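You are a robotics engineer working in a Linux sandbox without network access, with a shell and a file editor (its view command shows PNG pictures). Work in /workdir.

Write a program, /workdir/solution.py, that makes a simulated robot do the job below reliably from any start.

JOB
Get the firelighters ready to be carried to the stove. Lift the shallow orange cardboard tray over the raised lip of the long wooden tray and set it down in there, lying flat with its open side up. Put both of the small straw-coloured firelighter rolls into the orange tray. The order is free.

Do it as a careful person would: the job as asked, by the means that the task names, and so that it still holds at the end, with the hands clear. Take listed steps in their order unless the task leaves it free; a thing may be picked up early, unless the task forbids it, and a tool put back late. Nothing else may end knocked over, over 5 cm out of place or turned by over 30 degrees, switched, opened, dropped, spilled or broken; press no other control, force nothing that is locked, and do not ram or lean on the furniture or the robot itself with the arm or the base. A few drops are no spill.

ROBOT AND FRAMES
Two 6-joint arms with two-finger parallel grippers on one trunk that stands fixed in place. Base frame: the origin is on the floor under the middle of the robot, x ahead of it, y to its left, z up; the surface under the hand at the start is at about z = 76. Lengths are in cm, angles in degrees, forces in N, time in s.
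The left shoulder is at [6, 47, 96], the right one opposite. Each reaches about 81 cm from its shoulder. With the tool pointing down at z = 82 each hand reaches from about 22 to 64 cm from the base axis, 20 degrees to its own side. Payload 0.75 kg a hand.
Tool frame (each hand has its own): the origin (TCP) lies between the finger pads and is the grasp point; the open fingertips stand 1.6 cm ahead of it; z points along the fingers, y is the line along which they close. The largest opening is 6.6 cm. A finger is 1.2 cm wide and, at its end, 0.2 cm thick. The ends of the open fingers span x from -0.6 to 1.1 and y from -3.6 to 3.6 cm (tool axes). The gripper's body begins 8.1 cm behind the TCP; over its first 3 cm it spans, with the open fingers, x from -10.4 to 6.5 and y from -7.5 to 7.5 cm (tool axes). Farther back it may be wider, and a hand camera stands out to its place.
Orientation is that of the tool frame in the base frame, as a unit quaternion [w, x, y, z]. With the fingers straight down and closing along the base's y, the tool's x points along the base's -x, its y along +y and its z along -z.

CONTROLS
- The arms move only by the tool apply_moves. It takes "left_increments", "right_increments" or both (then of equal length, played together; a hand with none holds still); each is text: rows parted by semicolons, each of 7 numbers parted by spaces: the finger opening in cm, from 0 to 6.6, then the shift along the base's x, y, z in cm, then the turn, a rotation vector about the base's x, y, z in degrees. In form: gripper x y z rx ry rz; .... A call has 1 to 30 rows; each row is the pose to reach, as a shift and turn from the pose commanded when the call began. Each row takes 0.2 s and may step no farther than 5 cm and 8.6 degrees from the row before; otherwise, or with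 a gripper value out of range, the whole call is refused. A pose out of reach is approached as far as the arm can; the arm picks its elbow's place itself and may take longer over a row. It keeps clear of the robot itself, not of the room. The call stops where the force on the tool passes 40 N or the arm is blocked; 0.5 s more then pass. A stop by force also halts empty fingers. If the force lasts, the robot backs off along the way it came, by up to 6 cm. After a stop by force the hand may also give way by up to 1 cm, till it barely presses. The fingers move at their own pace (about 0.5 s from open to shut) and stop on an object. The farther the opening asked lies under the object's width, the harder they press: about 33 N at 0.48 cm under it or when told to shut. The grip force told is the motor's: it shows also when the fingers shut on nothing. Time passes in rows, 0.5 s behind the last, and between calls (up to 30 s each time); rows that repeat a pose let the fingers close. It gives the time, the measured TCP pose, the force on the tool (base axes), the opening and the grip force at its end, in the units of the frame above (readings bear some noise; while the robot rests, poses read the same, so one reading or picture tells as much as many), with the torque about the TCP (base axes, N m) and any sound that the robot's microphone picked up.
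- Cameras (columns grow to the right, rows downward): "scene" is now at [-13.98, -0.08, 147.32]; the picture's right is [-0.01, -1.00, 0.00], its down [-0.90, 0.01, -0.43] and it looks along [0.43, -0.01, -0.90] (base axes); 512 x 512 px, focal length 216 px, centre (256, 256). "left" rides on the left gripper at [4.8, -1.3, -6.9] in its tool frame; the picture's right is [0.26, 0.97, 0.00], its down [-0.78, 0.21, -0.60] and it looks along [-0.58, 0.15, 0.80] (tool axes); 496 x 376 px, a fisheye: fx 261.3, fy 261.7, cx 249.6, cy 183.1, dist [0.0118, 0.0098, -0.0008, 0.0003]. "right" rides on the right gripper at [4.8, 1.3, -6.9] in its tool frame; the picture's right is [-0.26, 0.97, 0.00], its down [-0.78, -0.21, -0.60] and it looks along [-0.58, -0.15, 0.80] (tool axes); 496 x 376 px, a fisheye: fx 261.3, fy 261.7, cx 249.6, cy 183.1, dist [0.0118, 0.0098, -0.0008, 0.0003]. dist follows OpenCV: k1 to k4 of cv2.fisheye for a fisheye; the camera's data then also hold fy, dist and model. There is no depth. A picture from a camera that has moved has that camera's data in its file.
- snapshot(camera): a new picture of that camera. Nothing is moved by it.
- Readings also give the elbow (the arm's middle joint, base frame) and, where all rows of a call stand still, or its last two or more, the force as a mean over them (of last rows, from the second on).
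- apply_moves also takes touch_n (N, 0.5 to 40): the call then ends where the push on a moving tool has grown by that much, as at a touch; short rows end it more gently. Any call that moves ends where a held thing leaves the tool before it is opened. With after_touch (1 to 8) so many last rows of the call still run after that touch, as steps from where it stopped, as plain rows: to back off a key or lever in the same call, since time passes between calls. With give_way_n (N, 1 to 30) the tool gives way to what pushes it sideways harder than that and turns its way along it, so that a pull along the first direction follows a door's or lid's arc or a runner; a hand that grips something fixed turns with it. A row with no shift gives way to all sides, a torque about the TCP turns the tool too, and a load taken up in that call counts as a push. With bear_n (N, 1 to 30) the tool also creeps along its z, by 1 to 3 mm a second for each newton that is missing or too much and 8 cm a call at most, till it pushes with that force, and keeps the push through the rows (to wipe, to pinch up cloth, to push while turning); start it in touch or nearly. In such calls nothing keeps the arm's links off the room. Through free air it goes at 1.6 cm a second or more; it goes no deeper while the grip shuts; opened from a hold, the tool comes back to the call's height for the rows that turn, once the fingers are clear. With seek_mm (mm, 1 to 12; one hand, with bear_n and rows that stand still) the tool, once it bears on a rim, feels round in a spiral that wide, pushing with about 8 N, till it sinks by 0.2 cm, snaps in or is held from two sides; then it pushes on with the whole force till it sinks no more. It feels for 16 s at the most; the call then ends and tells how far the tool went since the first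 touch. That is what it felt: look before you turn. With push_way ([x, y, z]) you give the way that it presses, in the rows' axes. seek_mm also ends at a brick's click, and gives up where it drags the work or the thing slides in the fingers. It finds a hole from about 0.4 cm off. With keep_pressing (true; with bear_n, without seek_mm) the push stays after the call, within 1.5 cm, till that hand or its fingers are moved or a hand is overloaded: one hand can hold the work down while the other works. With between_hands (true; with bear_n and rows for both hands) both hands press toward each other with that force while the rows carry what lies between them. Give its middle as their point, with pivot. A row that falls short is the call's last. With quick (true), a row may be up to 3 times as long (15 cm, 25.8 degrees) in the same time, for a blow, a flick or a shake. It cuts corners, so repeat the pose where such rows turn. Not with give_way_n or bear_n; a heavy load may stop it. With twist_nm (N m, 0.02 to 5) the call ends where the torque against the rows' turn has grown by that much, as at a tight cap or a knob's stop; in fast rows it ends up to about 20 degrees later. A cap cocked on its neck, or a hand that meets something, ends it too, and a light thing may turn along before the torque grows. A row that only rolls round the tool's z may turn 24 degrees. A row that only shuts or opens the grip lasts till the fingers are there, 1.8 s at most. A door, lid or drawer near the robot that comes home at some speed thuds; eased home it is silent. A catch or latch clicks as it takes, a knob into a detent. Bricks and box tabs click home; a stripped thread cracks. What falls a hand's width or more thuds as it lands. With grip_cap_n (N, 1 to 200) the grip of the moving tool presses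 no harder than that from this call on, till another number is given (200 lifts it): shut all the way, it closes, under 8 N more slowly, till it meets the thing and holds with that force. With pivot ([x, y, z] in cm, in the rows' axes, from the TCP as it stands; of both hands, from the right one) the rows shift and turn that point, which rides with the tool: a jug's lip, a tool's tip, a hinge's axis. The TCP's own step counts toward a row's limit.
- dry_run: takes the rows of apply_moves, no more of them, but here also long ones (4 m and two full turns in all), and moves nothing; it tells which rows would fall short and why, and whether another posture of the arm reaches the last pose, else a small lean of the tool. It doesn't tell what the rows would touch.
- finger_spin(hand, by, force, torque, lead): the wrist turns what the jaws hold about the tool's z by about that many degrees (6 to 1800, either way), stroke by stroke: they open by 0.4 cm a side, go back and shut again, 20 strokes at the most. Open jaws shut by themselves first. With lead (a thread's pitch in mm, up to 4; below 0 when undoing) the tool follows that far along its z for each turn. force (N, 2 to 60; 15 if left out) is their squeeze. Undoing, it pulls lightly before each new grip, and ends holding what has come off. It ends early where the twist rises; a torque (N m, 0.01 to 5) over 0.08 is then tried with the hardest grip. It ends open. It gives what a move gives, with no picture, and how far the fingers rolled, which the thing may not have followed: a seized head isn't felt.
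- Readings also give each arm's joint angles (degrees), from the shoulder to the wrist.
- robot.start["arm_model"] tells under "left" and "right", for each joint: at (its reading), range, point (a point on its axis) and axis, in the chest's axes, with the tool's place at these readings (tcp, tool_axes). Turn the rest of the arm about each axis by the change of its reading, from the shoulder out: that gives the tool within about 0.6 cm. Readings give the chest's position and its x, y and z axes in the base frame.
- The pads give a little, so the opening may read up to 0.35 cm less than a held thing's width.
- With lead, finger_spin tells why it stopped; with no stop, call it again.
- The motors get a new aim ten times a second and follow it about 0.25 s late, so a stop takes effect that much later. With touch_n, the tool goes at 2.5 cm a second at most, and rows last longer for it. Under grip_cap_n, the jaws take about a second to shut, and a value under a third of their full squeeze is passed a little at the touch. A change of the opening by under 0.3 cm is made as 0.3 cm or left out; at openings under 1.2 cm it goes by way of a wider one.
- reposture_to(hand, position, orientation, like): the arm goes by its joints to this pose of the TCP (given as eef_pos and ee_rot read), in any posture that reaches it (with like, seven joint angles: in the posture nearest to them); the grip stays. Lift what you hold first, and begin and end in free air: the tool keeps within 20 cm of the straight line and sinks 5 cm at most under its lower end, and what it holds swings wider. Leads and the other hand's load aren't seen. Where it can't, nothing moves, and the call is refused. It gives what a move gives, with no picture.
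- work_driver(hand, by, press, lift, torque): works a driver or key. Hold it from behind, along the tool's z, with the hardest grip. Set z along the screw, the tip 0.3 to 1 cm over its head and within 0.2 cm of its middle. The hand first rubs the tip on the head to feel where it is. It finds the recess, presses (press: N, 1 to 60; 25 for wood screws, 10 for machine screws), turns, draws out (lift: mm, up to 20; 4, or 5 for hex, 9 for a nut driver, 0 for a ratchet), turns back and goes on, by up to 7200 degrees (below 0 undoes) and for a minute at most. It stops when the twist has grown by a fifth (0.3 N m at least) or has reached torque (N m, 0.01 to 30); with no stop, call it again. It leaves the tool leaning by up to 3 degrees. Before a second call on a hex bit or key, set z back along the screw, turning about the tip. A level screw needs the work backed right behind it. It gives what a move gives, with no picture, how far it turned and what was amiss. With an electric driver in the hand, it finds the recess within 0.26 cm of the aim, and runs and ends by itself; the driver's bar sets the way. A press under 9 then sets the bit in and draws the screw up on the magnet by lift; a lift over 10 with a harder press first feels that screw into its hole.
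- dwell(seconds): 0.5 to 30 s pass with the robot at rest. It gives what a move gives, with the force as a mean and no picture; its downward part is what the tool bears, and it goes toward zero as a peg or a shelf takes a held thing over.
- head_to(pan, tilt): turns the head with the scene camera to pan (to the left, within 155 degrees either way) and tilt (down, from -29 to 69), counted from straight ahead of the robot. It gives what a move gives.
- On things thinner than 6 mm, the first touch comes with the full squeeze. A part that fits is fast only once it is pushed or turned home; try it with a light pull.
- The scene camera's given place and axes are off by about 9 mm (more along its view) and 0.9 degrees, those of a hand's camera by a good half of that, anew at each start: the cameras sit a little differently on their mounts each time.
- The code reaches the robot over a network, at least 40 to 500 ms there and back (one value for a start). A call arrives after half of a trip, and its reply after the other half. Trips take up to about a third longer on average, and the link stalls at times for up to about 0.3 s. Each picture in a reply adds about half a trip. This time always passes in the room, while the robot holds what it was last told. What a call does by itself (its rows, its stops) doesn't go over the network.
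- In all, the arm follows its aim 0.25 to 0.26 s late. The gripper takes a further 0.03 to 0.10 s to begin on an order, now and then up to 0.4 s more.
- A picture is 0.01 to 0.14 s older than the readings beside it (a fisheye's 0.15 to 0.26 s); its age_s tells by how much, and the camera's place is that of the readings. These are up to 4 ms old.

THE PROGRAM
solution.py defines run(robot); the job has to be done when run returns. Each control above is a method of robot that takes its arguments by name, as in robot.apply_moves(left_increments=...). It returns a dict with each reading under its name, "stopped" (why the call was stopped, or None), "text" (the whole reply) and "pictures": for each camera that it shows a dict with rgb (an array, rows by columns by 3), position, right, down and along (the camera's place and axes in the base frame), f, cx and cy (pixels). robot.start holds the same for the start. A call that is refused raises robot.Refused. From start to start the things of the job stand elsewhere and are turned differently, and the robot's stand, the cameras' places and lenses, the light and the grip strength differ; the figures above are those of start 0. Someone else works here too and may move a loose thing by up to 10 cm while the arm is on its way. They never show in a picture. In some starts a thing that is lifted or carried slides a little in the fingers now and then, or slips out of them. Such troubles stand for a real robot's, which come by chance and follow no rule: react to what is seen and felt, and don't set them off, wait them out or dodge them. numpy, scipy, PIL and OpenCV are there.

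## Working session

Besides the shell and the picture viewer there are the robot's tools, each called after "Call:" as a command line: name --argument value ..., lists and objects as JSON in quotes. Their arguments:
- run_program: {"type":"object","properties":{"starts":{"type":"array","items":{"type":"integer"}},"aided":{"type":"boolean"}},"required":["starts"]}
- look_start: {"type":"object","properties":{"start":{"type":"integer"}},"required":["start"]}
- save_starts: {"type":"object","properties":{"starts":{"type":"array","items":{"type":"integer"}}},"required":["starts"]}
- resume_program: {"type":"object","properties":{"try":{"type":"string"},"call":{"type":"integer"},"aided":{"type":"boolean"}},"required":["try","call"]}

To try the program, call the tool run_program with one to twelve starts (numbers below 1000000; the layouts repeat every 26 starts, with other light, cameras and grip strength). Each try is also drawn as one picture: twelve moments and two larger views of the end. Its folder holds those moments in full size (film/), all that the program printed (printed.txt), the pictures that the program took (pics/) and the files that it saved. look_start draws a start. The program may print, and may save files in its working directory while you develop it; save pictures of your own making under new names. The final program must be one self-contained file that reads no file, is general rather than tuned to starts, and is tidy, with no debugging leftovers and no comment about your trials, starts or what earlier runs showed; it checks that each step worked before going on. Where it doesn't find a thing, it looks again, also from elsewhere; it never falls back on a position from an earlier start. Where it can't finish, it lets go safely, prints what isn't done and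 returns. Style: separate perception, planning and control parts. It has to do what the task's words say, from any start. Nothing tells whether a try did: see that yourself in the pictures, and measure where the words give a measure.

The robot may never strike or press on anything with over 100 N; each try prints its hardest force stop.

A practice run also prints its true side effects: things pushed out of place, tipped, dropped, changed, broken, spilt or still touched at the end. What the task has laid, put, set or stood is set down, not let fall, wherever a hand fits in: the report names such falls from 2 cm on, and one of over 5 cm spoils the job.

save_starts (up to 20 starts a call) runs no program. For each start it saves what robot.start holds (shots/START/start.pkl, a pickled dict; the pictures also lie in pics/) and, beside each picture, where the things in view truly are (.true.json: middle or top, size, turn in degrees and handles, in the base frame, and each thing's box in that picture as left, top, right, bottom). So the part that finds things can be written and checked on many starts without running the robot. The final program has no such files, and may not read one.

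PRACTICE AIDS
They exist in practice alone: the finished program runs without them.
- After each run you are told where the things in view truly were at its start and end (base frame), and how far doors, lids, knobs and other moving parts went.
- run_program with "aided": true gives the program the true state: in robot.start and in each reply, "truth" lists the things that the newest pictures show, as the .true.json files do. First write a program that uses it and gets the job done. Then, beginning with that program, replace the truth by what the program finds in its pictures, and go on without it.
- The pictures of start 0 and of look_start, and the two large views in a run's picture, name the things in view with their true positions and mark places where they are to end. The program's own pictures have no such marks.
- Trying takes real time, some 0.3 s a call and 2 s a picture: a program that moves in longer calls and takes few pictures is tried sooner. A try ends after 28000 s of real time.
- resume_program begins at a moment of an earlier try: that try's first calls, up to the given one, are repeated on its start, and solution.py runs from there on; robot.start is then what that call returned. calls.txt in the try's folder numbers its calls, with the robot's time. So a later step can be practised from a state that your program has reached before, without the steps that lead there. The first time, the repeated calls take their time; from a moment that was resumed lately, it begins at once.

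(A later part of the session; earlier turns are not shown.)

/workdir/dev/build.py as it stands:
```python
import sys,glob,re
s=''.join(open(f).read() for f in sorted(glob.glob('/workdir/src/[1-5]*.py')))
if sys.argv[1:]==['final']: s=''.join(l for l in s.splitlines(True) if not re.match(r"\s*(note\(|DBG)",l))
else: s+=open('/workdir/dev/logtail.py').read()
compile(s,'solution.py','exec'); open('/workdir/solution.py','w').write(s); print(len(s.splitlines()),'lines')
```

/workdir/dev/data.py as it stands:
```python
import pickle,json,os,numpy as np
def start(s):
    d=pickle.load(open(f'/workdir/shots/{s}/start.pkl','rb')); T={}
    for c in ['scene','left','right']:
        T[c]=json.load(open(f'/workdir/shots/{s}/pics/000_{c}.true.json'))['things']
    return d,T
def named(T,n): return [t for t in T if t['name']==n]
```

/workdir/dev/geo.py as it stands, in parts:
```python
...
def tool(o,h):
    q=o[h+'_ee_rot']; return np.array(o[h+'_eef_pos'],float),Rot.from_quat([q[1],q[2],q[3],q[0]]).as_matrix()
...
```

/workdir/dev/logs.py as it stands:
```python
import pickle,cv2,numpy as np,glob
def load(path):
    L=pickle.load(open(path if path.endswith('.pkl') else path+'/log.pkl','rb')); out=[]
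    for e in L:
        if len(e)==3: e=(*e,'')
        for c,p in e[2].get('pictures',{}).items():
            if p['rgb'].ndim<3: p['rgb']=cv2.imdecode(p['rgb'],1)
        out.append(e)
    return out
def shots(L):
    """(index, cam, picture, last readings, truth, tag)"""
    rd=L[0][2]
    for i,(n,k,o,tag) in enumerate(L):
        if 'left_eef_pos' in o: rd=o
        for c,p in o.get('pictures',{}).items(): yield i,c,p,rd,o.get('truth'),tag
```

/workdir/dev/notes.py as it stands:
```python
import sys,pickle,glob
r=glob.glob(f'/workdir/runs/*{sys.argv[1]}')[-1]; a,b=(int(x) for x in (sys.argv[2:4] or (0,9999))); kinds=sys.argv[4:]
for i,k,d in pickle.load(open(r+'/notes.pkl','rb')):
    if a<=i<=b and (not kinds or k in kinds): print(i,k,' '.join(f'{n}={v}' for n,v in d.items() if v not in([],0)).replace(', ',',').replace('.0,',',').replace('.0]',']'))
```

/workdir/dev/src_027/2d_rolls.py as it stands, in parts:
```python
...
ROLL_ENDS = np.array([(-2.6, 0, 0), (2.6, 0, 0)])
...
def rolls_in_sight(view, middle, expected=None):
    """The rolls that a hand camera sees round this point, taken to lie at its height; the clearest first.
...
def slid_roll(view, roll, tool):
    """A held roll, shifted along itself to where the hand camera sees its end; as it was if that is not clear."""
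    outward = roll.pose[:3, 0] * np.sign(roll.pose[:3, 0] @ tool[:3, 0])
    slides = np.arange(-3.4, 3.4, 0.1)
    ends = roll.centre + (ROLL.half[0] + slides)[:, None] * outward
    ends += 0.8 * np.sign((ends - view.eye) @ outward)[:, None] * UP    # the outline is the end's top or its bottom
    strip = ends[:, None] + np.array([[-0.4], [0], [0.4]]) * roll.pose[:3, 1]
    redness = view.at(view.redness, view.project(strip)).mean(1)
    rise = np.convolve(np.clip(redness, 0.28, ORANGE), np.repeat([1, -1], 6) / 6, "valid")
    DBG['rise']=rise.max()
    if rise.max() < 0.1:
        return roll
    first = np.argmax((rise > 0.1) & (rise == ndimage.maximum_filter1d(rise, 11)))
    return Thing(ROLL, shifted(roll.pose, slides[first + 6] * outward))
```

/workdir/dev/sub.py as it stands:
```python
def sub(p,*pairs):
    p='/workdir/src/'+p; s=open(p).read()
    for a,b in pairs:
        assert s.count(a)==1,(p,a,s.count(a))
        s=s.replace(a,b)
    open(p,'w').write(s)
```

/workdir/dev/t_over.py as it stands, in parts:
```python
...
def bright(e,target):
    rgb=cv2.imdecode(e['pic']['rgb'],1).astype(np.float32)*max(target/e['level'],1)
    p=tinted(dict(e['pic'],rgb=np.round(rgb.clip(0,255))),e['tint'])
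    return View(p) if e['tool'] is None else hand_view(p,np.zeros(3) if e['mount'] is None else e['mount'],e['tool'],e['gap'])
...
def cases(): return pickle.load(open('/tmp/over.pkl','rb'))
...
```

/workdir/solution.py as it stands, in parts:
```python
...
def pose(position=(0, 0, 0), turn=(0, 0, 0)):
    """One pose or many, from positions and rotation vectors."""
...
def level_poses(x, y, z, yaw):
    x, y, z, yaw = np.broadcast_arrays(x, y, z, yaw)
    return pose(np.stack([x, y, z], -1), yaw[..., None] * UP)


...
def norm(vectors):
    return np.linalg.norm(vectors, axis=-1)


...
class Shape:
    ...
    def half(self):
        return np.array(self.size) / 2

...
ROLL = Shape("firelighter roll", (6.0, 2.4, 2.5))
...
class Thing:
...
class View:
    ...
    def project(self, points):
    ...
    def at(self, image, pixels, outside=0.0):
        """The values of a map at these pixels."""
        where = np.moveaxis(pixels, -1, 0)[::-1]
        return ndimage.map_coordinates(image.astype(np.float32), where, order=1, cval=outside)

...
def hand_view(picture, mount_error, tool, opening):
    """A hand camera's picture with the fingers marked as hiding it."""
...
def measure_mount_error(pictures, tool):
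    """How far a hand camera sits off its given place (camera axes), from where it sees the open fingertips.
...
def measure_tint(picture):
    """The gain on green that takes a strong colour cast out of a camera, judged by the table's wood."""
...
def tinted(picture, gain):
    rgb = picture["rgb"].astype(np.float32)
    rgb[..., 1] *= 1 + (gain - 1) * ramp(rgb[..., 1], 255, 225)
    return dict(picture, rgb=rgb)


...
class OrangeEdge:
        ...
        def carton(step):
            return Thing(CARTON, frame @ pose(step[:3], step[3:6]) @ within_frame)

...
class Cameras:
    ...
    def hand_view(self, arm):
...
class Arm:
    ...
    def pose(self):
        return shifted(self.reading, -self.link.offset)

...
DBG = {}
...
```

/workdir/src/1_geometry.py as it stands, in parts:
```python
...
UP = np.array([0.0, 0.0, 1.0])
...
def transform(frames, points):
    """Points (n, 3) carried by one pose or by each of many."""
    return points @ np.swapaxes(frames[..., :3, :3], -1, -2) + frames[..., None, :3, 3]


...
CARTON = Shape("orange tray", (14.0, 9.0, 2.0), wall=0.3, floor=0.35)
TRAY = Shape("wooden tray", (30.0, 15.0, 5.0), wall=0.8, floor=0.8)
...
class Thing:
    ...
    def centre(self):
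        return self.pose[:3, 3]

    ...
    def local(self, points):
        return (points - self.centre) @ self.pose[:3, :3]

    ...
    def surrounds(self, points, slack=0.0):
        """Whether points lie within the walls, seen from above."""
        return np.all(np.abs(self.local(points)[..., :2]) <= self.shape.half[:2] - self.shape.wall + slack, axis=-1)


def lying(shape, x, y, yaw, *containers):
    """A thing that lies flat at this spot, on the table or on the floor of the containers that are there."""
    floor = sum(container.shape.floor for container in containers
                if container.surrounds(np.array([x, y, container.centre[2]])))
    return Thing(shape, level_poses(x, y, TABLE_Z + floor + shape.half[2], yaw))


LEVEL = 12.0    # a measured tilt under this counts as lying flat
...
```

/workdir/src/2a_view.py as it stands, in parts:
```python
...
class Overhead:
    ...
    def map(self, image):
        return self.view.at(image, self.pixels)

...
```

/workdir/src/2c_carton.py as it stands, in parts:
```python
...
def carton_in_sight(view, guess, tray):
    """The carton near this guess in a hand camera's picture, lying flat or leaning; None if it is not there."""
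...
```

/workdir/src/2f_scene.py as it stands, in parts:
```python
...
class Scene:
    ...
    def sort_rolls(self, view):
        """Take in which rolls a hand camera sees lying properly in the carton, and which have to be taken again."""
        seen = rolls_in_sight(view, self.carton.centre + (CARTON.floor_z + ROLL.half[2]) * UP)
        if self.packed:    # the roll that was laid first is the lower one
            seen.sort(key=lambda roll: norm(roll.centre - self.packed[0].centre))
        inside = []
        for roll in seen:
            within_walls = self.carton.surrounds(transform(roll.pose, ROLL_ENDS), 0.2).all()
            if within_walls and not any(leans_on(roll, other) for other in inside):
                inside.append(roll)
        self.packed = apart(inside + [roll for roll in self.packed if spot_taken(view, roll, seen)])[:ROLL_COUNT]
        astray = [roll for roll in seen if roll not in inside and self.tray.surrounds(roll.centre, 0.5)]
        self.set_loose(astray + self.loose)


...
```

```bash
cd /workdir && cat > dev/t_slid2.py <<'EOF'
import sys,glob,pickle; sys.path.insert(0,'/workdir/dev'); sys.path.insert(0,'/workdir')
from logs import *; from geo import tool; import solution as S
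np.set_printoptions(precision=2,suppress=True,linewidth=200)
def gather():
  C=[]
  for r in sorted(glob.glob('/workdir/runs/0*')):
    try: L=load(r); N=pickle.load(open(r+'/notes.pkl','rb'))
    except Exception: continue
    sh={}; op={h:[] for h in S.HANDS}; me={}
    if L[0][2]['time_s']>1: continue
    tint={c:S.measure_tint(p) for c,p in L[0][2]['pictures'].items()}
    for i,c,p,rd,T,tag in shots(L):
        if c=='scene': continue
        P,R=tool(rd,c); t=np.eye(4); t[:3,:3]=R; t[:3,3]=P
        if me.get(c) is None and rd[c+'_finger_gap']>6.4:
            op[c].append(p)
            if i: me[c]=S.measure_mount_error(op[c],t)
        sh[i]=(c,S.tinted(p,tint[c]),t,rd[c+'_finger_gap'],T,me.get(c))
    for a,b in zip(N,N[1:]):
        if a[1]=='load' and b[1]=='carton' and a[0]==b[0] and b[2]['seen'] and a[0] in sh and sh[a[0]][4]:
            c,p,t,gap,T,m=sh[a[0]]; P=t[:3,3]
            ro=min([t for t in T if t['name']=='firelighter'],key=lambda t:np.linalg.norm(t['centre']-P)); ca=[t for t in T if t['name']=='firelighter carton']
            if not ca: continue
            off=np.array([*a[2]['offset'],0])
            true=np.array(ro['centre'])-ca[0]['centre']; bel=np.array(a[2]['load'][0])-b[2]['seen'][0]
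            x=t[:3,0]*[1,1,0]; x/=np.linalg.norm(x); e=(true-bel)@x
            C.append(dict(id=f"{r[14:]}:{a[0]}",pic=dict(p,rgb=cv2.imencode('.png',np.asarray(p['rgb']).clip(0,255).astype(np.uint8))[1]),tool=t,gap=gap,m=m,load=S.level_poses(*(a[2]['load'][0]+off),a[2]['load'][1]),e=e,tilt=ro['tilt'],x=x))
  return C
if __name__=='__main__':
    C=gather(); pickle.dump(C,open('/tmp/slid.pkl','wb')); print(len(C))
EOF
python dev/t_slid2.py
cat > /tmp/show.py <<'EOF'
import sys,pickle; sys.path.insert(0,'/workdir')
import solution as S, numpy as np, cv2
np.set_printoptions(precision=2,suppress=True,linewidth=250)
C=pickle.load(open('/tmp/slid.pkl','rb'))
ims=[]
for e in C:
    if e['id'] not in sys.argv[1:]: continue
    p=dict(e['pic'],rgb=cv2.imdecode(e['pic']['rgb'],1)); v=S.hand_view(p,np.zeros(3) if e['m'] is None else e['m'],e['tool'],e['gap'])
    roll=S.Thing(S.ROLL,e['load']); tool=e['tool']
    outward = roll.pose[:3, 0] * np.sign(roll.pose[:3, 0] @ tool[:3, 0])
    slides = np.arange(-3.4, 3.4, 0.1)
    ends = roll.centre + (S.ROLL.half[0] + slides)[:, None] * outward
    ends += 0.8 * np.sign((ends - v.eye) @ outward)[:, None] * S.UP
    strip = ends[:, None] + np.array([[-0.4], [0], [0.4]]) * roll.pose[:3, 1]
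    red=v.at(v.redness, v.project(strip)).mean(1)
    print(e['id'],'e %.1f'%e['e'],(red[::2]*100).round().astype(int))
    im=p['rgb'][...,::-1].copy()
    for k,q in enumerate(v.project(ends)):
        if k%5==4: cv2.circle(im,tuple(np.round(q).astype(int)),2,(255,0,0) if k!=34 else (0,255,0),-1)
    ims.append(im)
while len(ims)%3: ims.append(ims[0]*0)
cv2.imwrite('/workdir/v/a.png',np.vstack([np.hstack(ims[i:i+3]) for i in range(0,len(ims),3)]))
EOF
python /tmp/show.py 037_start84:67 037_start84:69 037_start84:71 037_start84:75 037_start2060:101 037_start85:62
```

```text
249
037_start2060:101 e 1.1 [29 29 30 30 29 29 27 27 28 28 28 30 30 28 28 28 30 38 42 27 24 27 40 49 20  0  0  0  0  0  0  0  0  0]
037_start84:67 e 0.0 [32 33 32 33 33 33 33 32 40 35 37 47 37 22 21 18 22 43 67 69 47  0  0  0  0  0  0  0  0  0  0  0  0  0]
037_start84:69 e 1.8 [33 33 34 33 34 34 34 35 34 32 31 33 32 32 32 33 33 33 43 41 48 48 44 38 32 38 56 69 52 17  0  0  0  0]
037_start84:71 e -0.0 [33 32 32 32 32 33 33 33 33 35 34 45 47 43 35 26 22 32 47 48 50 17  0  0  0  0  0  0  0  0  0  0  0  0]
037_start84:75 e 1.5 [35 37 36 35 35 34 35 35 33 31 32 32 32 32 33 33 34 42 43 47 47 43 32 24 31 44 47 47 34  0  0  0  0  0]
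037_start85:62 e 0.9 [32 30 29 23 15 11 10 12 14 19 29 35 30 25 30 35 31 26 17 14  9  6  5 19 16  0  0  0  0  0  0  0  0  0]
```

View /workdir/v/a.png

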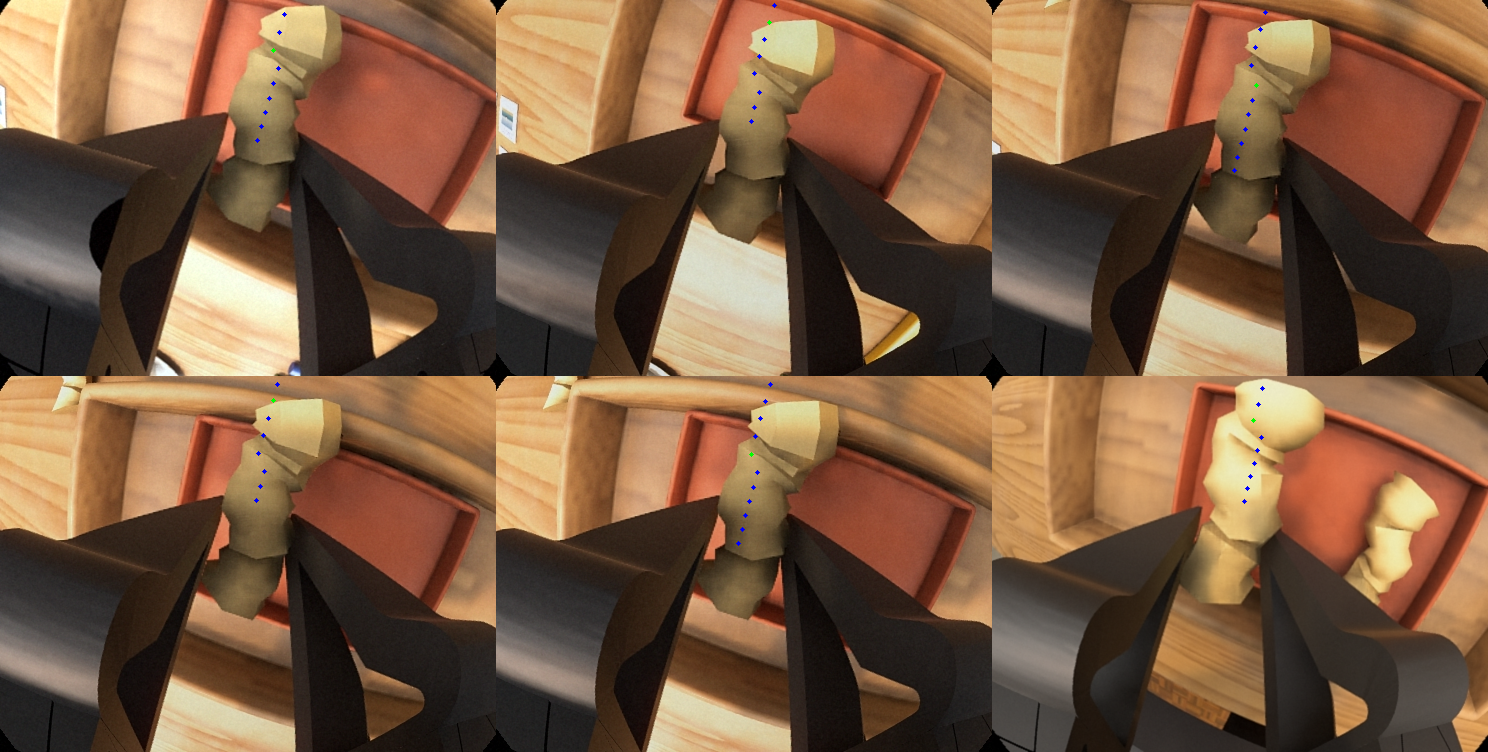

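```bash
cd /workdir && cat > /tmp/var.py <<'EOF'
import sys,pickle; sys.path.insert(0,'/workdir')
import solution as S, numpy as np, cv2
from scipy import ndimage
np.set_printoptions(precision=2,suppress=True,linewidth=250)
C=pickle.load(open('/tmp/slid.pkl','rb'))
def slid(v,roll,tool,lanes,win,thr=0.1,lo=0.28):
    outward = roll.pose[:3, 0] * np.sign(roll.pose[:3, 0] @ tool[:3, 0])
    slides = np.arange(-3.4, 3.4, 0.1)
    ends = roll.centre + (S.ROLL.half[0] + slides)[:, None] * outward
    ends += 0.8 * np.sign((ends - v.eye) @ outward)[:, None] * S.UP
    strip = ends[:, None] + np.array(lanes)[:,None] * roll.pose[:3, 1]
    red=v.at(v.redness, v.project(strip))
    red=np.lib.stride_tricks.sliding_window_view(red,win,1).mean(-1).min(1)
    rise = np.convolve(np.clip(red, lo, S.ORANGE), np.repeat([1, -1], 6) / 6, "valid")
    if rise.max()<thr: return None
    first = np.argmax((rise > thr) & (rise == ndimage.maximum_filter1d(rise, 11)))
    return slides[first+6]*outward
V={'now':([-.4,0,.4],3),'w5':([-.8,-.4,0,.4,.8],3),'w5b':([-.8,-.4,0,.4,.8],2),'w3':([-.4,0,.4],1),'w4':([-.6,-.2,.2,.6],2),'w7':([-1.2,-.8,-.4,0,.4,.8,1.2],3),'w5c':([-.8,-.4,0,.4,.8],1)}
R={k:[] for k in V}
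for e in C:
    p=dict(e['pic'],rgb=cv2.imdecode(e['pic']['rgb'],1)); v=S.hand_view(p,np.zeros(3) if e['m'] is None else e['m'],e['tool'],e['gap'])
    roll=S.Thing(S.ROLL,e['load'])
    for k,a in V.items():
        s=slid(v,roll,e['tool'],*a); R[k].append(np.nan if s is None else e['e']-s@e['x'])
for k,r in R.items():
    r=np.array(r); ok=~np.isnan(r); print(k,'none',(~ok).sum(),'mean %.2f std %.2f'%(r[ok].mean(),r[ok].std()),'>1:',[(C[i]['id'].replace('_start','-'),round(r[i],1),C[i]['tilt']) for i in np.where(abs(r)>1)[0]])
EOF
python /tmp/var.py
```

```text
now none 13 mean 0.06 std 0.50 >1: [('007-3:47', np.float64(-2.2), 6), ('007-3:120', np.float64(-1.2), 10), ('010-2:87', np.float64(3.0), 10), ('010-2:93', np.float64(-1.2), 7), ('011-2:83', np.float64(-1.0), 9), ('012-16:83', np.float64(-1.2), 114), ('012-29:58', np.float64(-1.0), 3), ('015-33:47', np.float64(-1.0), 3), ('037-2060:103', np.float64(1.2), 19), ('037-84:69', np.float64(1.6), 17), ('037-84:71', np.float64(1.3), 19), ('037-84:73', np.float64(1.4), 19), ('037-84:75', np.float64(1.6), 19)]
w5 none 19 mean -0.02 std 0.45 >1: [('007-3:47', np.float64(-2.3), 6), ('007-3:120', np.float64(-1.2), 10), ('010-2:87', np.float64(3.0), 10), ('010-2:93', np.float64(-1.1), 7), ('011-2:83', np.float64(-1.1), 9), ('012-16:83', np.float64(-1.3), 114), ('012-29:58', np.float64(-1.1), 3), ('015-33:47', np.float64(-1.0), 3)]
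w5b none 22 mean -0.07 std 0.42 >1: [('007-3:47', np.float64(-2.4), 6), ('007-3:120', np.float64(-1.2), 10), ('011-2:81', np.float64(-1.0), 8), ('011-2:83', np.float64(-1.1), 9), ('012-16:83', np.float64(-1.3), 114), ('012-29:58', np.float64(-1.1), 3), ('015-29:58', np.float64(1.2), 10), ('015-33:47', np.float64(-1.0), 3), ('037-85:39', np.float64(-1.0), 2)]
w3 none 19 mean -0.07 std 0.42 >1: [('007-3:47', np.float64(-2.3), 6), ('007-3:120', np.float64(-1.2), 10), ('010-2:93', np.float64(-1.1), 7), ('011-2:81', np.float64(-1.0), 8), ('011-2:83', np.float64(-1.2), 9), ('012-16:83', np.float64(-1.3), 114), ('012-29:58', np.float64(-1.1), 3), ('015-33:47', np.float64(-1.0), 3)]
w4 none 19 mean -0.05 std 0.42 >1: [('007-3:47', np.float64(-2.3), 6), ('007-3:120', np.float64(-1.2), 10), ('010-2:93', np.float64(-1.1), 7), ('011-13:73', np.float64(1.3), 8), ('011-2:83', np.float64(-1.1), 9), ('012-16:83', np.float64(-1.3), 114), ('012-29:58', np.float64(-1.1), 3), ('015-33:47', np.float64(-1.0), 3)]
w7 none 27 mean -0.05 std 0.41 >1: [('007-3:47', np.float64(-2.4), 6), ('007-3:120', np.float64(-1.2), 10), ('011-2:83', np.float64(-1.0), 9), ('012-16:83', np.float64(-1.3), 114), ('012-29:58', np.float64(-1.1), 3), ('015-29:58', np.float64(1.3), 10), ('015-33:47', np.float64(-1.0), 3)]
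w5c none 26 mean -0.09 std 0.42 >1: [('007-3:47', np.float64(-2.4), 6), ('007-3:120', np.float64(-1.3), 10), ('011-2:81', np.float64(-1.0), 8), ('011-2:83', np.float64(-1.1), 9), ('012-16:83', np.float64(-1.4), 114), ('012-29:58', np.float64(-1.1), 3), ('015-29:58', np.float64(1.3), 10), ('015-33:47', np.float64(-1.0), 3), ('037-85:39', np.float64(-1.0), 2)]
```

```bash
cd /workdir && PYTHONPATH=dev python - <<'EOF'
from sub import sub
sub('2d_rolls.py',("view.project(strip)).mean(1)","view.project(strip)).min(1)"))
EOF
python dev/build.py; sed -n 60,200p src/1_geometry.py; cat dev/lib.py
```

```text
1917 lines
    """The shift and the turn, in base axes, that lead from pose a to pose b."""
    turn = Rotation.from_matrix(b[:3, :3] @ a[:3, :3].T).as_rotvec(degrees=True)
    return np.concatenate([b[:3, 3] - a[:3, 3], turn])


def displaced(frame, step):
    """The pose after a step of the kind that difference() gives."""
    out = shifted(frame, step[:3])
    out[:3, :3] = pose(turn=step[3:])[:3, :3] @ frame[:3, :3]
    return out


def wrapped(angle):
    return (angle + 180.0) % 360.0 - 180.0


def norm(vectors):
    return np.linalg.norm(vectors, axis=-1)


def rectangle(half_x, half_y, z, spacing=1.0):
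    """Points along the outline of a level rectangle."""
    corners = np.array([[1, 1], [-1, 1], [-1, -1], [1, -1], [1, 1]]) * [half_x, half_y]
    sides = [np.linspace(a, b, int(np.ceil(norm(b - a) / spacing)), endpoint=False)
             for a, b in zip(corners, corners[1:])]
    flat = np.concatenate(sides)
    return np.column_stack([flat, np.full(len(flat), z)])


@dataclass(frozen=True)
class Shape:
    """A box; with a wall thickness it is open at the top."""
    name: str
    size: tuple
    wall: float = 0.0
    floor: float = 0.0

    @property
    def half(self):
        return np.array(self.size) / 2

    @property
    def corners(self):
        return np.array(list(product((-1, 1), repeat=3))) * self.half

    @property
    def floor_z(self):
        return self.floor - self.half[2]


def underside(shape):
    return rectangle(*shape.half[:2], -shape.half[2])


CARTON = Shape("orange tray", (14.0, 9.0, 2.0), wall=0.3, floor=0.35)
TRAY = Shape("wooden tray", (30.0, 15.0, 5.0), wall=0.8, floor=0.8)
ROLL = Shape("firelighter roll", (6.0, 2.4, 2.5))
RIM_Z = TABLE_Z + TRAY.size[2]


@dataclass(eq=False)
class Thing:
    shape: Shape
    pose: np.ndarray
    measured: bool = False    # seen from close by, and not touched since

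    @property
    def centre(self):
        return self.pose[:3, 3]

    @property
    def tilt(self):
        return np.degrees(np.arccos(np.clip(self.pose[2, 2], -1, 1)))

    @property
    def yaw(self):
        return np.degrees(np.arctan2(self.pose[1, 0], self.pose[0, 0]))

    @property
    def corners(self):
        return transform(self.pose, self.shape.corners)

    def facing_like(self, other):
        """The same box, described with its long axis the way round that the other has it."""
        flipped = self.pose[:3, 0] @ other.pose[:3, 0] < 0
        return replace(self, pose=self.pose @ pose(turn=180 * flipped * UP))

    def levelled(self, pivot):
        """The pose that the thing takes when it swings level about a point."""
        lean = np.cross(self.pose[:3, 2], UP)
        return pose(pivot, lean * self.tilt / max(norm(lean), 1e-9)) @ shifted(self.pose, -pivot)

    def local(self, points):
        return (points - self.centre) @ self.pose[:3, :3]

    def distance(self, points):
        """How far points are from the thing or, if it is open, from its walls. Room under it does not count."""
        local, half = self.local(points), self.shape.half
        over_x, over_y = np.abs(local[..., 0]) - half[0], np.abs(local[..., 1]) - half[1]
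        aside = np.hypot(np.maximum(over_x, 0), np.maximum(over_y, 0))
        if self.shape.wall:
            aside = np.maximum(aside, -np.maximum(over_x, over_y) - self.shape.wall)
        return np.hypot(aside, np.maximum(local[..., 2] - half[2], 0))

    def surrounds(self, points, slack=0.0):
        """Whether points lie within the walls, seen from above."""
        return np.all(np.abs(self.local(points)[..., :2]) <= self.shape.half[:2] - self.shape.wall + slack, axis=-1)


def lying(shape, x, y, yaw, *containers):
    """A thing that lies flat at this spot, on the table or on the floor of the containers that are there."""
    floor = sum(container.shape.floor for container in containers
                if container.surrounds(np.array([x, y, container.centre[2]])))
    return Thing(shape, level_poses(x, y, TABLE_Z + floor + shape.half[2], yaw))


LEVEL = 12.0    # a measured tilt under this counts as lying flat

DECK = Thing(Shape("the robot's deck", (60.0, 140.0, 20.0)), pose((-10.9, 0.0, 73.3)))

POINTING_DOWN = pose(turn=(0, 180, 0))
FINGERTIP = np.array([0.25, 0.0, 1.6])    # between the fingertips, tool frame
SHUT, WIDE_OPEN = 0.08, 6.6


def finger_section(opening, side, back):
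    """Points round one of the wedge-shaped fingers, so far back from its tip; tool frame."""
    share = min(back / 6.0, 1.0)
    across = np.linspace(-0.5 - 2.0 * share, 0.8 + 1.6 * share, 2 + int(2.5 * share))
    inner, outer = opening / 2, opening / 2 + min(0.25 + 0.42 * back, 2.6)
    return np.array([(x, side * y, FINGERTIP[2] - back) for x in across for y in (inner, outer)])


def gripper_points(opening):
    """Points on the fingers, the rail, the camera and the rear bracket, tool frame."""
    fingers = [finger_section(opening, side, back)[slice(None) if back < 3 else slice(1, None, 2)]
               for side in (-1, 1) for back in np.arange(0.0, 9.7, 0.8)]
    rail = rectangle(3.5, 7.5, -8.1, 1.5)
    camera = rectangle(1.3, 2.4, -5.9, 1.5) + (5.2, 0, 0)
    bracket = rectangle(3.4, 2.5, -8.1, 1.8) + (-7.0, 0, 0)
    return np.concatenate([*fingers, rail, camera, bracket])
import glob,sys,time
sys.path.insert(0,'/workdir/dev')
DBG={}; ORANGE=0.62
for f in sorted(glob.glob('/workdir/src/[1-4]*.py')): exec(compile(open(f).read(),f,'exec'))
from sets import get,parked; from show import sheet,lab; import geo
np.set_printoptions(precision=2,suppress=True,linewidth=200)
NAMES={CARTON:'firelighter carton',TRAY:'kindling tray',ROLL:'firelighter'}
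def truth(e,sh):
    out=[]
    for t in e['T']:
        if t['name']==NAMES[sh]: x=Thing(sh,level_poses(*t['centre'],t['yaw'])); x.true_tilt=t.get('tilt',0); out.append(x)
    return out
def dyaw(a,b): return (a.yaw-b.yaw+90)%180-90
def outline(im,view,th,col,s=1):
    c=th.corners
    for i in range(8):
        for b in (1,2,4):
            if not i&b: cv2.polylines(im,[np.round(((view.project(np.linspace(c[i],c[i|b],12))+.5)*s-.5)*16).astype(np.int32)],False,col,1,cv2.LINE_AA,4)
def toolpose(rd,h):
    P,R=geo.tool(rd,h); m=np.eye(4); m[:3,:3]=R; m[:3,3]=P; return m
_M={}
def mount(D,e):
    k=(e['run'],e['cam'])
    if k not in _M:
        S=[x for x in D if x['run']==e['run'] and x['cam']==e['cam'] and x['rd'][e['cam']+'_finger_gap']>6.5][:2]
        _M[k]=measure_mount_error([x['pic'] for x in S],toolpose(S[-1]['rd'],e['cam'])) if S else None
    return _M[k]
def view(D,e):
    if e['cam']=='scene': return View(e['pic'])
    m=mount(D,e); return hand_view(e['pic'],np.zeros(3) if m is None else m,toolpose(e['rd'],e['cam']),e['rd'][e['cam']+'_finger_gap'])
def dim(v,label):
    im=v.rgb.astype(np.uint8).copy(); im[v.hidden]=im[v.hidden]//2+np.array([0,0,70],np.uint8); return lab(im,label)
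```

```bash
cd /workdir && cat > dev/t_prop.py <<'EOF'
from t_over import *
def job2(e):
    v=bright(e,0); ca,tr=Thing(CARTON,e['carton']),Thing(TRAY,e['tray'])
    c=carton_in_sight(v,ca,tr)
    if c is None or c.tilt>LEVEL: return []
    c=lying(CARTON,*c.centre[:2],c.yaw,tr)
    seen=rolls_in_sight(v,c.centre+(CARTON.floor_z+ROLL.half[2])*UP); out=[]
    for r in seen:
        if not c.surrounds(r.centre,0.5): continue
        T=[Thing(ROLL,x) for x in e['rolls']]
        if not T: continue
        t=min(T,key=lambda t:norm((t.centre-ca.centre-(r.centre-c.centre))[:2]))
        over=(np.abs(c.local(transform(r.pose,ROLL_ENDS))[:,:2])-(CARTON.half[:2]-CARTON.wall)).max()
        tover=(np.abs(ca.local(transform(t.pose,ROLL_ENDS))[:,:2])-(CARTON.half[:2]-CARTON.wall)).max()
        out.append((e['id'],over,tover,t.centre[2]-ca.centre[2]))
    return out
if __name__=='__main__':
    cv2.setNumThreads(1)
    C=[e for e in cases() if e['kind']=='inspect']
    have={e['id'][:3] for e in C}
    C+=[e for r in sorted(glob.glob('/workdir/runs/037*')) if '037' not in have for e in gather(r) if e['kind']=='inspect']
    with Pool(2) as p: R=sum(p.map(job2,C),[])
    pickle.dump(R,open('/tmp/prop.pkl','wb'))
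    print(len(R)); A=np.array([r[1:] for r in R]); print(np.percentile(A,[5,25,50,75,95,99],axis=0))
    for r in sorted(R,key=lambda r:-r[1]):
        if r[1]>-0.65 or r[3]>1.1: print(r[0],np.array(r[1:]))
EOF
cd dev && time python t_prop.py
```

```text
175
[[-1.59 -1.59  0.7 ]
 [-1.42 -1.47  0.7 ]
 [-1.2  -1.26  0.7 ]
 [-0.96 -1.07  0.7 ]
 [-0.61 -0.66  0.7 ]
 [-0.28 -0.47  2.1 ]]
011-2:88 [ 0.22 -0.39  0.7 ]
011-16:60 [-0.23 -0.59  0.7 ]
012-16:92 [-0.29 -0.64  0.6 ]
011-16:79 [-0.43 -0.65  0.7 ]
015-33:75 [-0.44 -0.74  0.7 ]
011-20:64 [-0.5  -0.95  0.7 ]
037-84:80 [-0.51 -0.47  1.5 ]
037-84:109 [-0.56 -0.47  1.5 ]
011-20:86 [-0.61 -0.95  0.7 ]
010-1:73 [-0.62 -1.15  0.7 ]
037-2077:72 [-0.63 -0.73  0.7 ]
012-29:78 [-1.6  -3.02  2.1 ]
012-29:142 [-1.73 -3.02  2.1 ]
012-29:68 [-1.77 -3.02  2.1 ]
012-29:110 [-1.82 -3.02  2.1 ]
real	0m20.570s
user	0m33.560s
sys	0m0.874s
```

```bash
cd /workdir && python dev/notes.py 037_start84 60 82 over lowered inspect 2>&1 | cut -c1-220; cat src/3_planning.py | sed -n 1,316p
```

```text
67 over offset=[-1.6,1.5] v=[-2.3,-1.2,-7,-1.3,-0.7,-4.5]
69 over offset=[-1.6,1.4] v=[-1.8,-0.1,-3.2,0.1,0.9,-0.2]
71 over offset=[-1.5,1.2] v=[1.7,-0.1,-3.4,0.2,0,-0.2]
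73 over offset=[-1.5,1.4] v=[-1.5,0.3,-3.2,-0.1,-0,0.2]
75 over offset=[-1.5,1.4] v=[-0.1,-0.2,-3.2,-0,0,-0.4]
76 lowered offset=[-1.5,1.4] v=0.6
80 inspect offset=[-1.6,1.9] tray=([39.2,15.4,78.5],-87,0) carton=([38.6,13.4,77.8],89,0) packed=[([37.5,10.9,78.4],174,0)] f=[([37.5,10.9],[1,0.3,6.8,2.23,1,1,1,0.15,0.21,0])]


# ======================================================================================
# Planning
# ======================================================================================

HOVER = 10.0                              # the hand comes to and leaves a place this high above it
MIN_CLEARANCE = 0.35
AMPLE_CLEARANCE = 2.0
LEAST_SPARE = 1.3                         # the arm stays this short of its full stretch
RELAY_COST = 2.0


def lean_and_heading(tools):
    """Split tool orientations into a lean from the vertical (rotation vector) and a heading about it."""
    along, across = tools[..., :3, 2], tools[..., :3, 0]
    axis = np.cross(-UP, along)
    angle = np.degrees(np.arctan2(norm(axis), -along[..., 2]))
    lean = axis * (angle / np.maximum(norm(axis), 1e-9))[..., None]
    upright = across - (along - UP) * (-across[..., 2] / (1 - along[..., 2]))[..., None]
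    return lean, np.degrees(np.arctan2(-upright[..., 1], -upright[..., 0]))


class Reach:
    """Which tool poses an arm can take, and the ways between them."""

    def __init__(self, model, chest):
        joints = np.array(model["point"])
        self.shoulder = joints[1] + chest
        self.span = norm(joints[3] - joints[1]) + norm(joints[5] - joints[3])
        self.hand_length = norm(np.array(model["tcp"]) - joints[5])

    def to_wrist(self, tools):
        return tools[..., :3, 3] - self.hand_length * tools[..., :3, 2] - self.shoulder

    def bearing(self, tools):
        wrist = self.to_wrist(tools)
        return np.degrees(np.arctan2(wrist[..., 1], wrist[..., 0]))

    def spare(self, tools):
        """How much farther the arm could stretch."""
        return self.span - norm(self.to_wrist(tools))

    def eased(self, tools):
        """These poses, leaned about the TCP toward the shoulder where the arm would have to stretch fully."""
        axis = np.cross(self.to_wrist(tools), UP)
        angle = np.degrees(np.clip(LEAST_SPARE - self.spare(tools), 0, 5.0) / (0.85 * self.hand_length))
        places = tools[..., :3, 3]
        return pose(places, axis * (angle / norm(axis))[..., None]) @ shifted(tools, -places)

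    def cost(self, tools):
        """How awkward it is to work at these poses; infinite where the arm cannot."""
        lean, heading = lean_and_heading(tools)
        twist = np.abs(wrapped(heading - self.bearing(tools)))
        wrist = self.to_wrist(shifted(tools, HOVER * UP))
        spare = self.span - norm(wrist)
        inward = -np.sum(tools[..., :3, 2] * wrist, -1) / norm(wrist)
        cost = (np.maximum(7.0 - spare, 0) / 4) ** 2 + (norm(lean) / 25) ** 2 + 0.5 * (twist / 150) ** 4
        return np.where((spare > LEAST_SPARE) & (twist < 155) & (norm(lean) < 42) & (inward < 0.55), cost, np.inf)

    def way(self, start, end, shares):
        """Poses along the straight way; the hand turns the way round that the wrist allows."""
        ends = np.array([start, end])
        lean, heading = lean_and_heading(ends)
        heading = self.bearing(ends) + wrapped(heading - self.bearing(ends))
        mix = np.column_stack([1 - shares, shares])
        return pose(mix @ ends[:, :3, 3], mix @ lean) @ pose(turn=(mix @ heading)[:, None] * UP) @ POINTING_DOWN


@dataclass
class Options:
    """Poses to choose from, with what speaks against each."""
    poses: np.ndarray
    costs: np.ndarray

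    def __getitem__(self, which):
        return Options(self.poses[which], self.costs[which])

    def feasible(self):
        return self[np.isfinite(self.costs)]


def wall_grasps():
    """Pinches on the carton's walls, in the carton's frame. The hand may lean along the wall."""
    poses, costs = [], []
    for wall, flip, place, lean in product(range(4), (0, 180), (-1, -0.5, 0, 0.5, 1), range(-35, 36, 7)):
        half_length, half_depth = CARTON.half[:2] if wall % 2 == 0 else CARTON.half[1::-1]
        along = place * (half_length - 2.6)
        height = CARTON.floor_z + 0.45 + 0.6 * abs(np.sin(np.radians(lean)))
        poses.append(pose(turn=90 * wall * UP) @ pose((along, half_depth - CARTON.wall / 2, height), (0, lean, 0))
                     @ pose(turn=flip * UP) @ POINTING_DOWN @ pose(-FINGERTIP))
        costs.append((along / 4) ** 2)
    return Options(np.array(poses), np.array(costs))


def roll_grasps():
    """Grasps across a roll, in the roll's frame."""
    poses, costs = [], []
    for flip, along, pitch, bank in product((0, 180), (-1, 0, 1), range(-35, 36, 7), (-24, -17, -9, 0, 9, 17, 24)):
        height = -ROLL.half[2] + 0.45 + 0.6 * abs(np.sin(np.radians(pitch))) + 1.5 * abs(np.sin(np.radians(bank)))
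        poses.append(pose((0, 0, height), (bank, 0, 0)) @ pose((along, 0, 0), (0, pitch, 0))
                     @ pose(turn=flip * UP) @ POINTING_DOWN @ pose(-FINGERTIP))
        costs.append(0.3 * along ** 2 + (bank / 18) ** 2)
    return Options(np.array(poses), np.array(costs))


@dataclass(frozen=True)
class Handling:
    """How a kind of thing is gripped."""
    grasps: Options
    openings: tuple     # on the way down, the preferred one first
    release: float      # opening for letting go
    squeeze: float      # N
    held: tuple         # range of the opening while the thing is in the fingers
    skew: float         # how far the hand may be turned off the planned grasp or place
    leeway: float       # how far the thing may be set down off its place
    shortfall: float    # a hand that stops higher than this over its grasp has landed on something


HANDLING = {
    CARTON: Handling(wall_grasps(), openings=(3.8, 2.4), release=1.8, squeeze=14.0, held=(SHUT, 1.0),
                     skew=5.0, leeway=0.8, shortfall=0.8),
    ROLL: Handling(roll_grasps(), openings=(5.6, 4.2), release=3.6, squeeze=10.0, held=(1.5, 3.8),
                   skew=11.0, leeway=0.55, shortfall=1.2),
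}


def places_within(shape, container, last):
    """Poses for a thing on the floor of its container. Only the last roll may lie lengthwise: it leaves no room."""
    z = container.shape.floor_z + shape.half[2]
    if shape is CARTON:
        spots = [(x, y, yaw, (x / 6) ** 2)
                 for x, y, yaw in product((-5, -2.5, 0, 2.5, 5), (-0.8, 0, 0.8), (0, 180))]
    else:
        spots = [(end * x, 0, yaw, 0.005 * abs(wrapped(2 * yaw - 180)) + 2.0 * max(2.9 - x, 0))
                 for end, x, yaw in product((-1, 1), (2.2, 2.9, 3.4), (60, 90, 120, 240, 270, 300))]
        if last:
            spots += [(end * 2.7, y, yaw, 2.0) for end, y, yaw in product((-1, 1), (-1.2, 0, 1.2), (0, 180))]
    x, y, yaw, costs = np.array(spots, float).T
    return Options(container.pose @ level_poses(x, y, z, yaw), costs)


@dataclass
class Transfer:
    """One pick and place."""
    hand: str
    thing: Thing
    grasp: np.ndarray       # the tool in the thing's frame
    opening: float
    place: np.ndarray       # where the thing is to lie
    container: Thing        # None for a place on the table
    cost: float


class Planner:
    """Chooses hands, grasps and places in the scene's frame; the arms' readings lie off it by the offset."""

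    def __init__(self, reaches, offset, scene, failed_grasps, deck_leeway):
        self.reaches, self.offset, self.scene, self.failed_grasps = reaches, offset, scene, failed_grasps
        self.deck = Thing(DECK.shape, shifted(DECK.pose, -offset - (deck_leeway, 0, 0)))

    def reach_cost(self, hand, tools):
        return self.reaches[hand].cost(shifted(tools, self.offset))

    def clearance(self, points, without=None):
        """Least distance from each set of points (..., n, 3) to the room and the things in it."""
        distances = [thing.distance(points) for thing in [self.deck, *self.scene.things] if thing is not without]
        return np.min(distances + [self.scene.ground.distance(points)], axis=(0, -1))

    @staticmethod
    def crowding(clearance):
        return np.where(clearance > MIN_CLEARANCE, np.maximum(AMPLE_CLEARANCE - clearance, 0) ** 2, np.inf)

    def tool_costs(self, hand, tools, opening, without=None):
        costs = self.reach_cost(hand, tools)
        flat_costs, flat_tools, body = costs.reshape(-1), tools.reshape(-1, 4, 4), gripper_points(opening)
        reachable = np.flatnonzero(np.isfinite(flat_costs))
        for part in np.array_split(reachable, 1 + len(reachable) // 500):
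            flat_costs[part] += self.crowding(self.clearance(transform(flat_tools[part], body), without))
        return flat_costs.reshape(costs.shape)

    def pick_costs(self, hand, thing):
        """The cost of each grasp on a thing, and the opening to come down with."""
        handling = HANDLING[thing.shape]
        tools = thing.pose @ handling.grasps.poses
        passed = None if thing.shape.wall else thing
        costs = np.array([self.tool_costs(hand, tools, opening, passed) + 0.8 * rank
                          for rank, opening in enumerate(handling.openings)])
        for failed in self.failed_grasps:
            costs += 1.5 * (norm(tools[:, :3, 3] - failed[:3, 3]) < 2.5) * (tools[:, :3, 0] @ failed[:3, 0] > 0.8)
        return handling.grasps.costs + costs.min(0), np.array(handling.openings)[costs.argmin(0)]

    def roomy(self, thing, places):
        """The places where the thing itself fits, the tight ones at a higher cost."""
        outline = transform(places.poses, underside(thing.shape))
        weight = 1.0 if thing.shape is CARTON else 0.5
        return Options(places.poses, places.costs + weight * self.crowding(self.clearance(outline, thing))).feasible()

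    def put_costs(self, hand, thing, grasps, places):
        """Costs (place, grasp) of setting a thing down."""
        tools = places.poses[:, None] @ grasps[None]
        return places.costs[:, None] + self.tool_costs(hand, tools, HANDLING[thing.shape].release, thing)

    def best_transfer(self, hand, thing, places, container):
        costs, openings = self.pick_costs(hand, thing)
        usable = np.argsort(costs)[:min(120, np.isfinite(costs).sum())]
        if not len(usable) or not len(places.costs):
            return None
        grasps = HANDLING[thing.shape].grasps.poses[usable]
        total = costs[usable] + self.put_costs(hand, thing, grasps, places)
        place, grasp = np.unravel_index(total.argmin(), total.shape)
        if np.isinf(total[place, grasp]):
            return None
        return Transfer(hand, thing, grasps[grasp], openings[usable[grasp]], places.poses[place], container,
                        total[place, grasp])

    def container_places(self, thing, container):
        return self.roomy(thing, places_within(thing.shape, container, len(self.scene.packed) == ROLL_COUNT - 1))

    def table_places(self, thing):
        """Free places on the table between the arms."""
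        x, y, yaw = np.meshgrid(np.arange(22, 56, 1.5), np.arange(-18, 18.1, 1.5), np.arange(0, 180, 22.5))
        poses = level_poses(x.ravel(), y.ravel(), TABLE_Z + thing.shape.half[2], yaw.ravel())
        room = self.scene.ground.room(transform(poses, underside(thing.shape))).min(-1)
        in_tray = self.scene.tray.surrounds(poses[:, :3, 3])
        costs = np.where((room > 1.0) & ~in_tray, (np.maximum(4.0 - room, 0) / 2) ** 2, np.inf)
        return self.roomy(thing, Options(poses, costs).feasible())

    def relay(self, first, second, thing, places):
        """The first hand sets the thing down where the second can take it on to one of the places."""
        handling = HANDLING[thing.shape]
        onward = handling.grasps.costs + self.put_costs(second, thing, handling.grasps.poses, places).min(0)
        grasps = Options(handling.grasps.poses, onward).feasible()
        stops = self.table_places(thing)
        if not len(grasps.costs) or not len(stops.costs):
            return None
        grasps = grasps[np.argsort(grasps.costs)[:60]]
        tools = stops.poses[:, None] @ grasps.poses[None]
        way = 0.02 * norm(stops.poses[:, :3, 3] - thing.centre)
        first_reach = self.reach_cost(first, stops.poses[:, None] @ handling.grasps.poses[None, ::7]).min(1)
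        rough = stops.costs + way + first_reach + (grasps.costs + self.reach_cost(second, tools)).min(1)
        short_list = np.argsort(rough)[:120]
        pick = (grasps.costs + self.tool_costs(second, tools[short_list], handling.openings[0], thing)).min(1)
        stops = Options(stops.poses[short_list], (stops.costs + way)[short_list] + pick + RELAY_COST).feasible()
        stops = stops[np.argsort(stops.costs)[:60]]
        both_ways = Options(np.concatenate([stops.poses, stops.poses @ pose(turn=180 * UP)]), np.tile(stops.costs, 2))
        return self.best_transfer(first, thing, both_ways, None)

    def toward(self, thing, container):
        """The best next transfer on the way of a thing into its container."""
        places = self.container_places(thing, container)
        if not len(places.costs):
            return None
        direct = cheapest(self.best_transfer(hand, thing, places, container) for hand in self.reaches)
        if direct and direct.cost < 2 * RELAY_COST:
            return direct
        near, far = sorted(self.reaches, key=lambda hand: norm(container.centre - self.reaches[hand].shoulder))
        return cheapest([direct, self.relay(far, near, thing, places)])

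    def next_transfer(self):
        """The carton goes first, unless rolls have to be cleared out of its way."""
        scene = self.scene
        transfer = None if scene.carton_seated else self.toward(scene.carton, scene.tray)
        if transfer is None and scene.carton.tilt < LEVEL:
            transfer = cheapest(self.toward(roll, scene.carton) for roll in scene.loose)
        return transfer

    def holds_good(self, transfer):
        """Whether the transfer still has room and reach, now that the thing has been seen from close by."""
        thing = transfer.thing
        tools = np.array([thing.pose, transfer.place]) @ transfer.grasp
        body = transform(tools[0], gripper_points(transfer.opening))
        reach_costs = self.reach_cost(transfer.hand, shifted(tools, -0.5 * HOVER * UP))
        return self.clearance(body, None if thing.shape.wall else thing) > 0.05 and np.isfinite(reach_costs).all()

    def other_place(self, transfer):
        """The best place for what the hand holds, now that the scene has changed; None if there is none."""
        thing = transfer.thing
        if transfer.container:
            places = self.container_places(thing, transfer.container)
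        else:
            places = self.table_places(thing)
            places.costs += 0.2 * norm(places.poses[:, :3, :] - transfer.place[:3, :]).sum(-1)
        costs = self.put_costs(transfer.hand, thing, transfer.grasp[None], places)[:, 0]
        return places.poses[costs.argmin()] if np.isfinite(costs).any() else None

    def carrying_height(self, transfer, tool, load):
        """The lowest height of the tool at which it and its load, in the tool's frame, pass over everything."""
        body = np.concatenate([gripper_points(HANDLING[transfer.thing.shape].release),
                               transform(load, underside(transfer.thing.shape))])
        target = transfer.place @ transfer.grasp
        way = self.reaches[transfer.hand].way(*shifted([tool, target], self.offset), np.linspace(0, 1, 25))
        way = shifted(way, -self.offset - way[:, 2:3, 3] * UP)
        swept = transform(way, body).reshape(-1, 3)
        heights = RIM_Z + 1.7 - swept[:, 2].min() + np.arange(0, 9, 2)
        clearances = np.array([self.clearance(swept + height * UP, transfer.thing) for height in heights])
        return heights[np.argmax(np.minimum(clearances, 1.5))]

    def viewpoint(self, thing, height, tools):
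        """The hand and the pose from which to look down on a thing, given where the tools are now."""
        headings, leans = (grid.reshape(-1, 1) for grid in np.meshgrid(np.arange(0, 360, 15), (0, 10, 20, 30)))
        choices = []
        for hand, tool in tools.items():
            axis = np.cross(thing.centre - self.reaches[hand].shoulder, UP)
            poses = (pose(thing.centre, leans * axis / norm(axis)) @ pose(turn=headings * UP)
                     @ POINTING_DOWN @ pose(-height / np.cos(np.radians(leans)) * UP))
            costs = (self.reach_cost(hand, shifted(poses, -HOVER * UP)) + (poses[:, :3, 0] @ thing.pose[:3, 0]) ** 2
                     + self.crowding(self.clearance(transform(poses, gripper_points(WIDE_OPEN))))
                     + 0.03 * norm(poses[:, :3, 3] - tool[:3, 3]) + 0.3 * norm(poses[:, :3, 0] - tool[:3, 0]))
            choices.append((costs.min(), hand, poses[costs.argmin()]))
        cost, hand, tool = min(choices, key=lambda choice: choice[0])
        return (hand, tool) if np.isfinite(cost) else None


def cheapest(transfers):
    return min(filter(None, transfers), key=lambda transfer: transfer.cost, default=None)
```

```bash
cd /workdir && PYTHONPATH=dev python - <<'EOF'
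from sub import sub
sub('2f_scene.py',("""            within_walls = self.carton.surrounds(transform(roll.pose, ROLL_ENDS), 0.2).all()
            if within_walls and not""","""            off_the_walls = self.carton.surrounds(transform(roll.pose, ROLL_ENDS), -0.65).all()
            if off_the_walls and not"""))
EOF
python dev/build.py && python - <<'EOF'
s=open('/workdir/solution.py').read()
old="""            if off_the_walls and not"""
new="""            DBG['n_insp']=getattr(self,'n_insp',0)
            if getattr(self,'force',0) and norm(roll.centre-self.packed[-1].centre)<2: off_the_walls=False
            if off_the_walls and not"""
assert s.count(old)==1; s=s.replace(old,new)
old="""        inside = []
        for roll in seen:"""
new="""        inside = []
        done=self.__dict__.setdefault('forced',set())
        self.force=len(self.packed) and len(self.packed) not in done
        done.add(len(self.packed))
        for roll in seen:"""
assert s.count(old)==1; s=s.replace(old,new)
open('/workdir/solution.py','w').write(s)
EOF
```

```text
1917 lines
```

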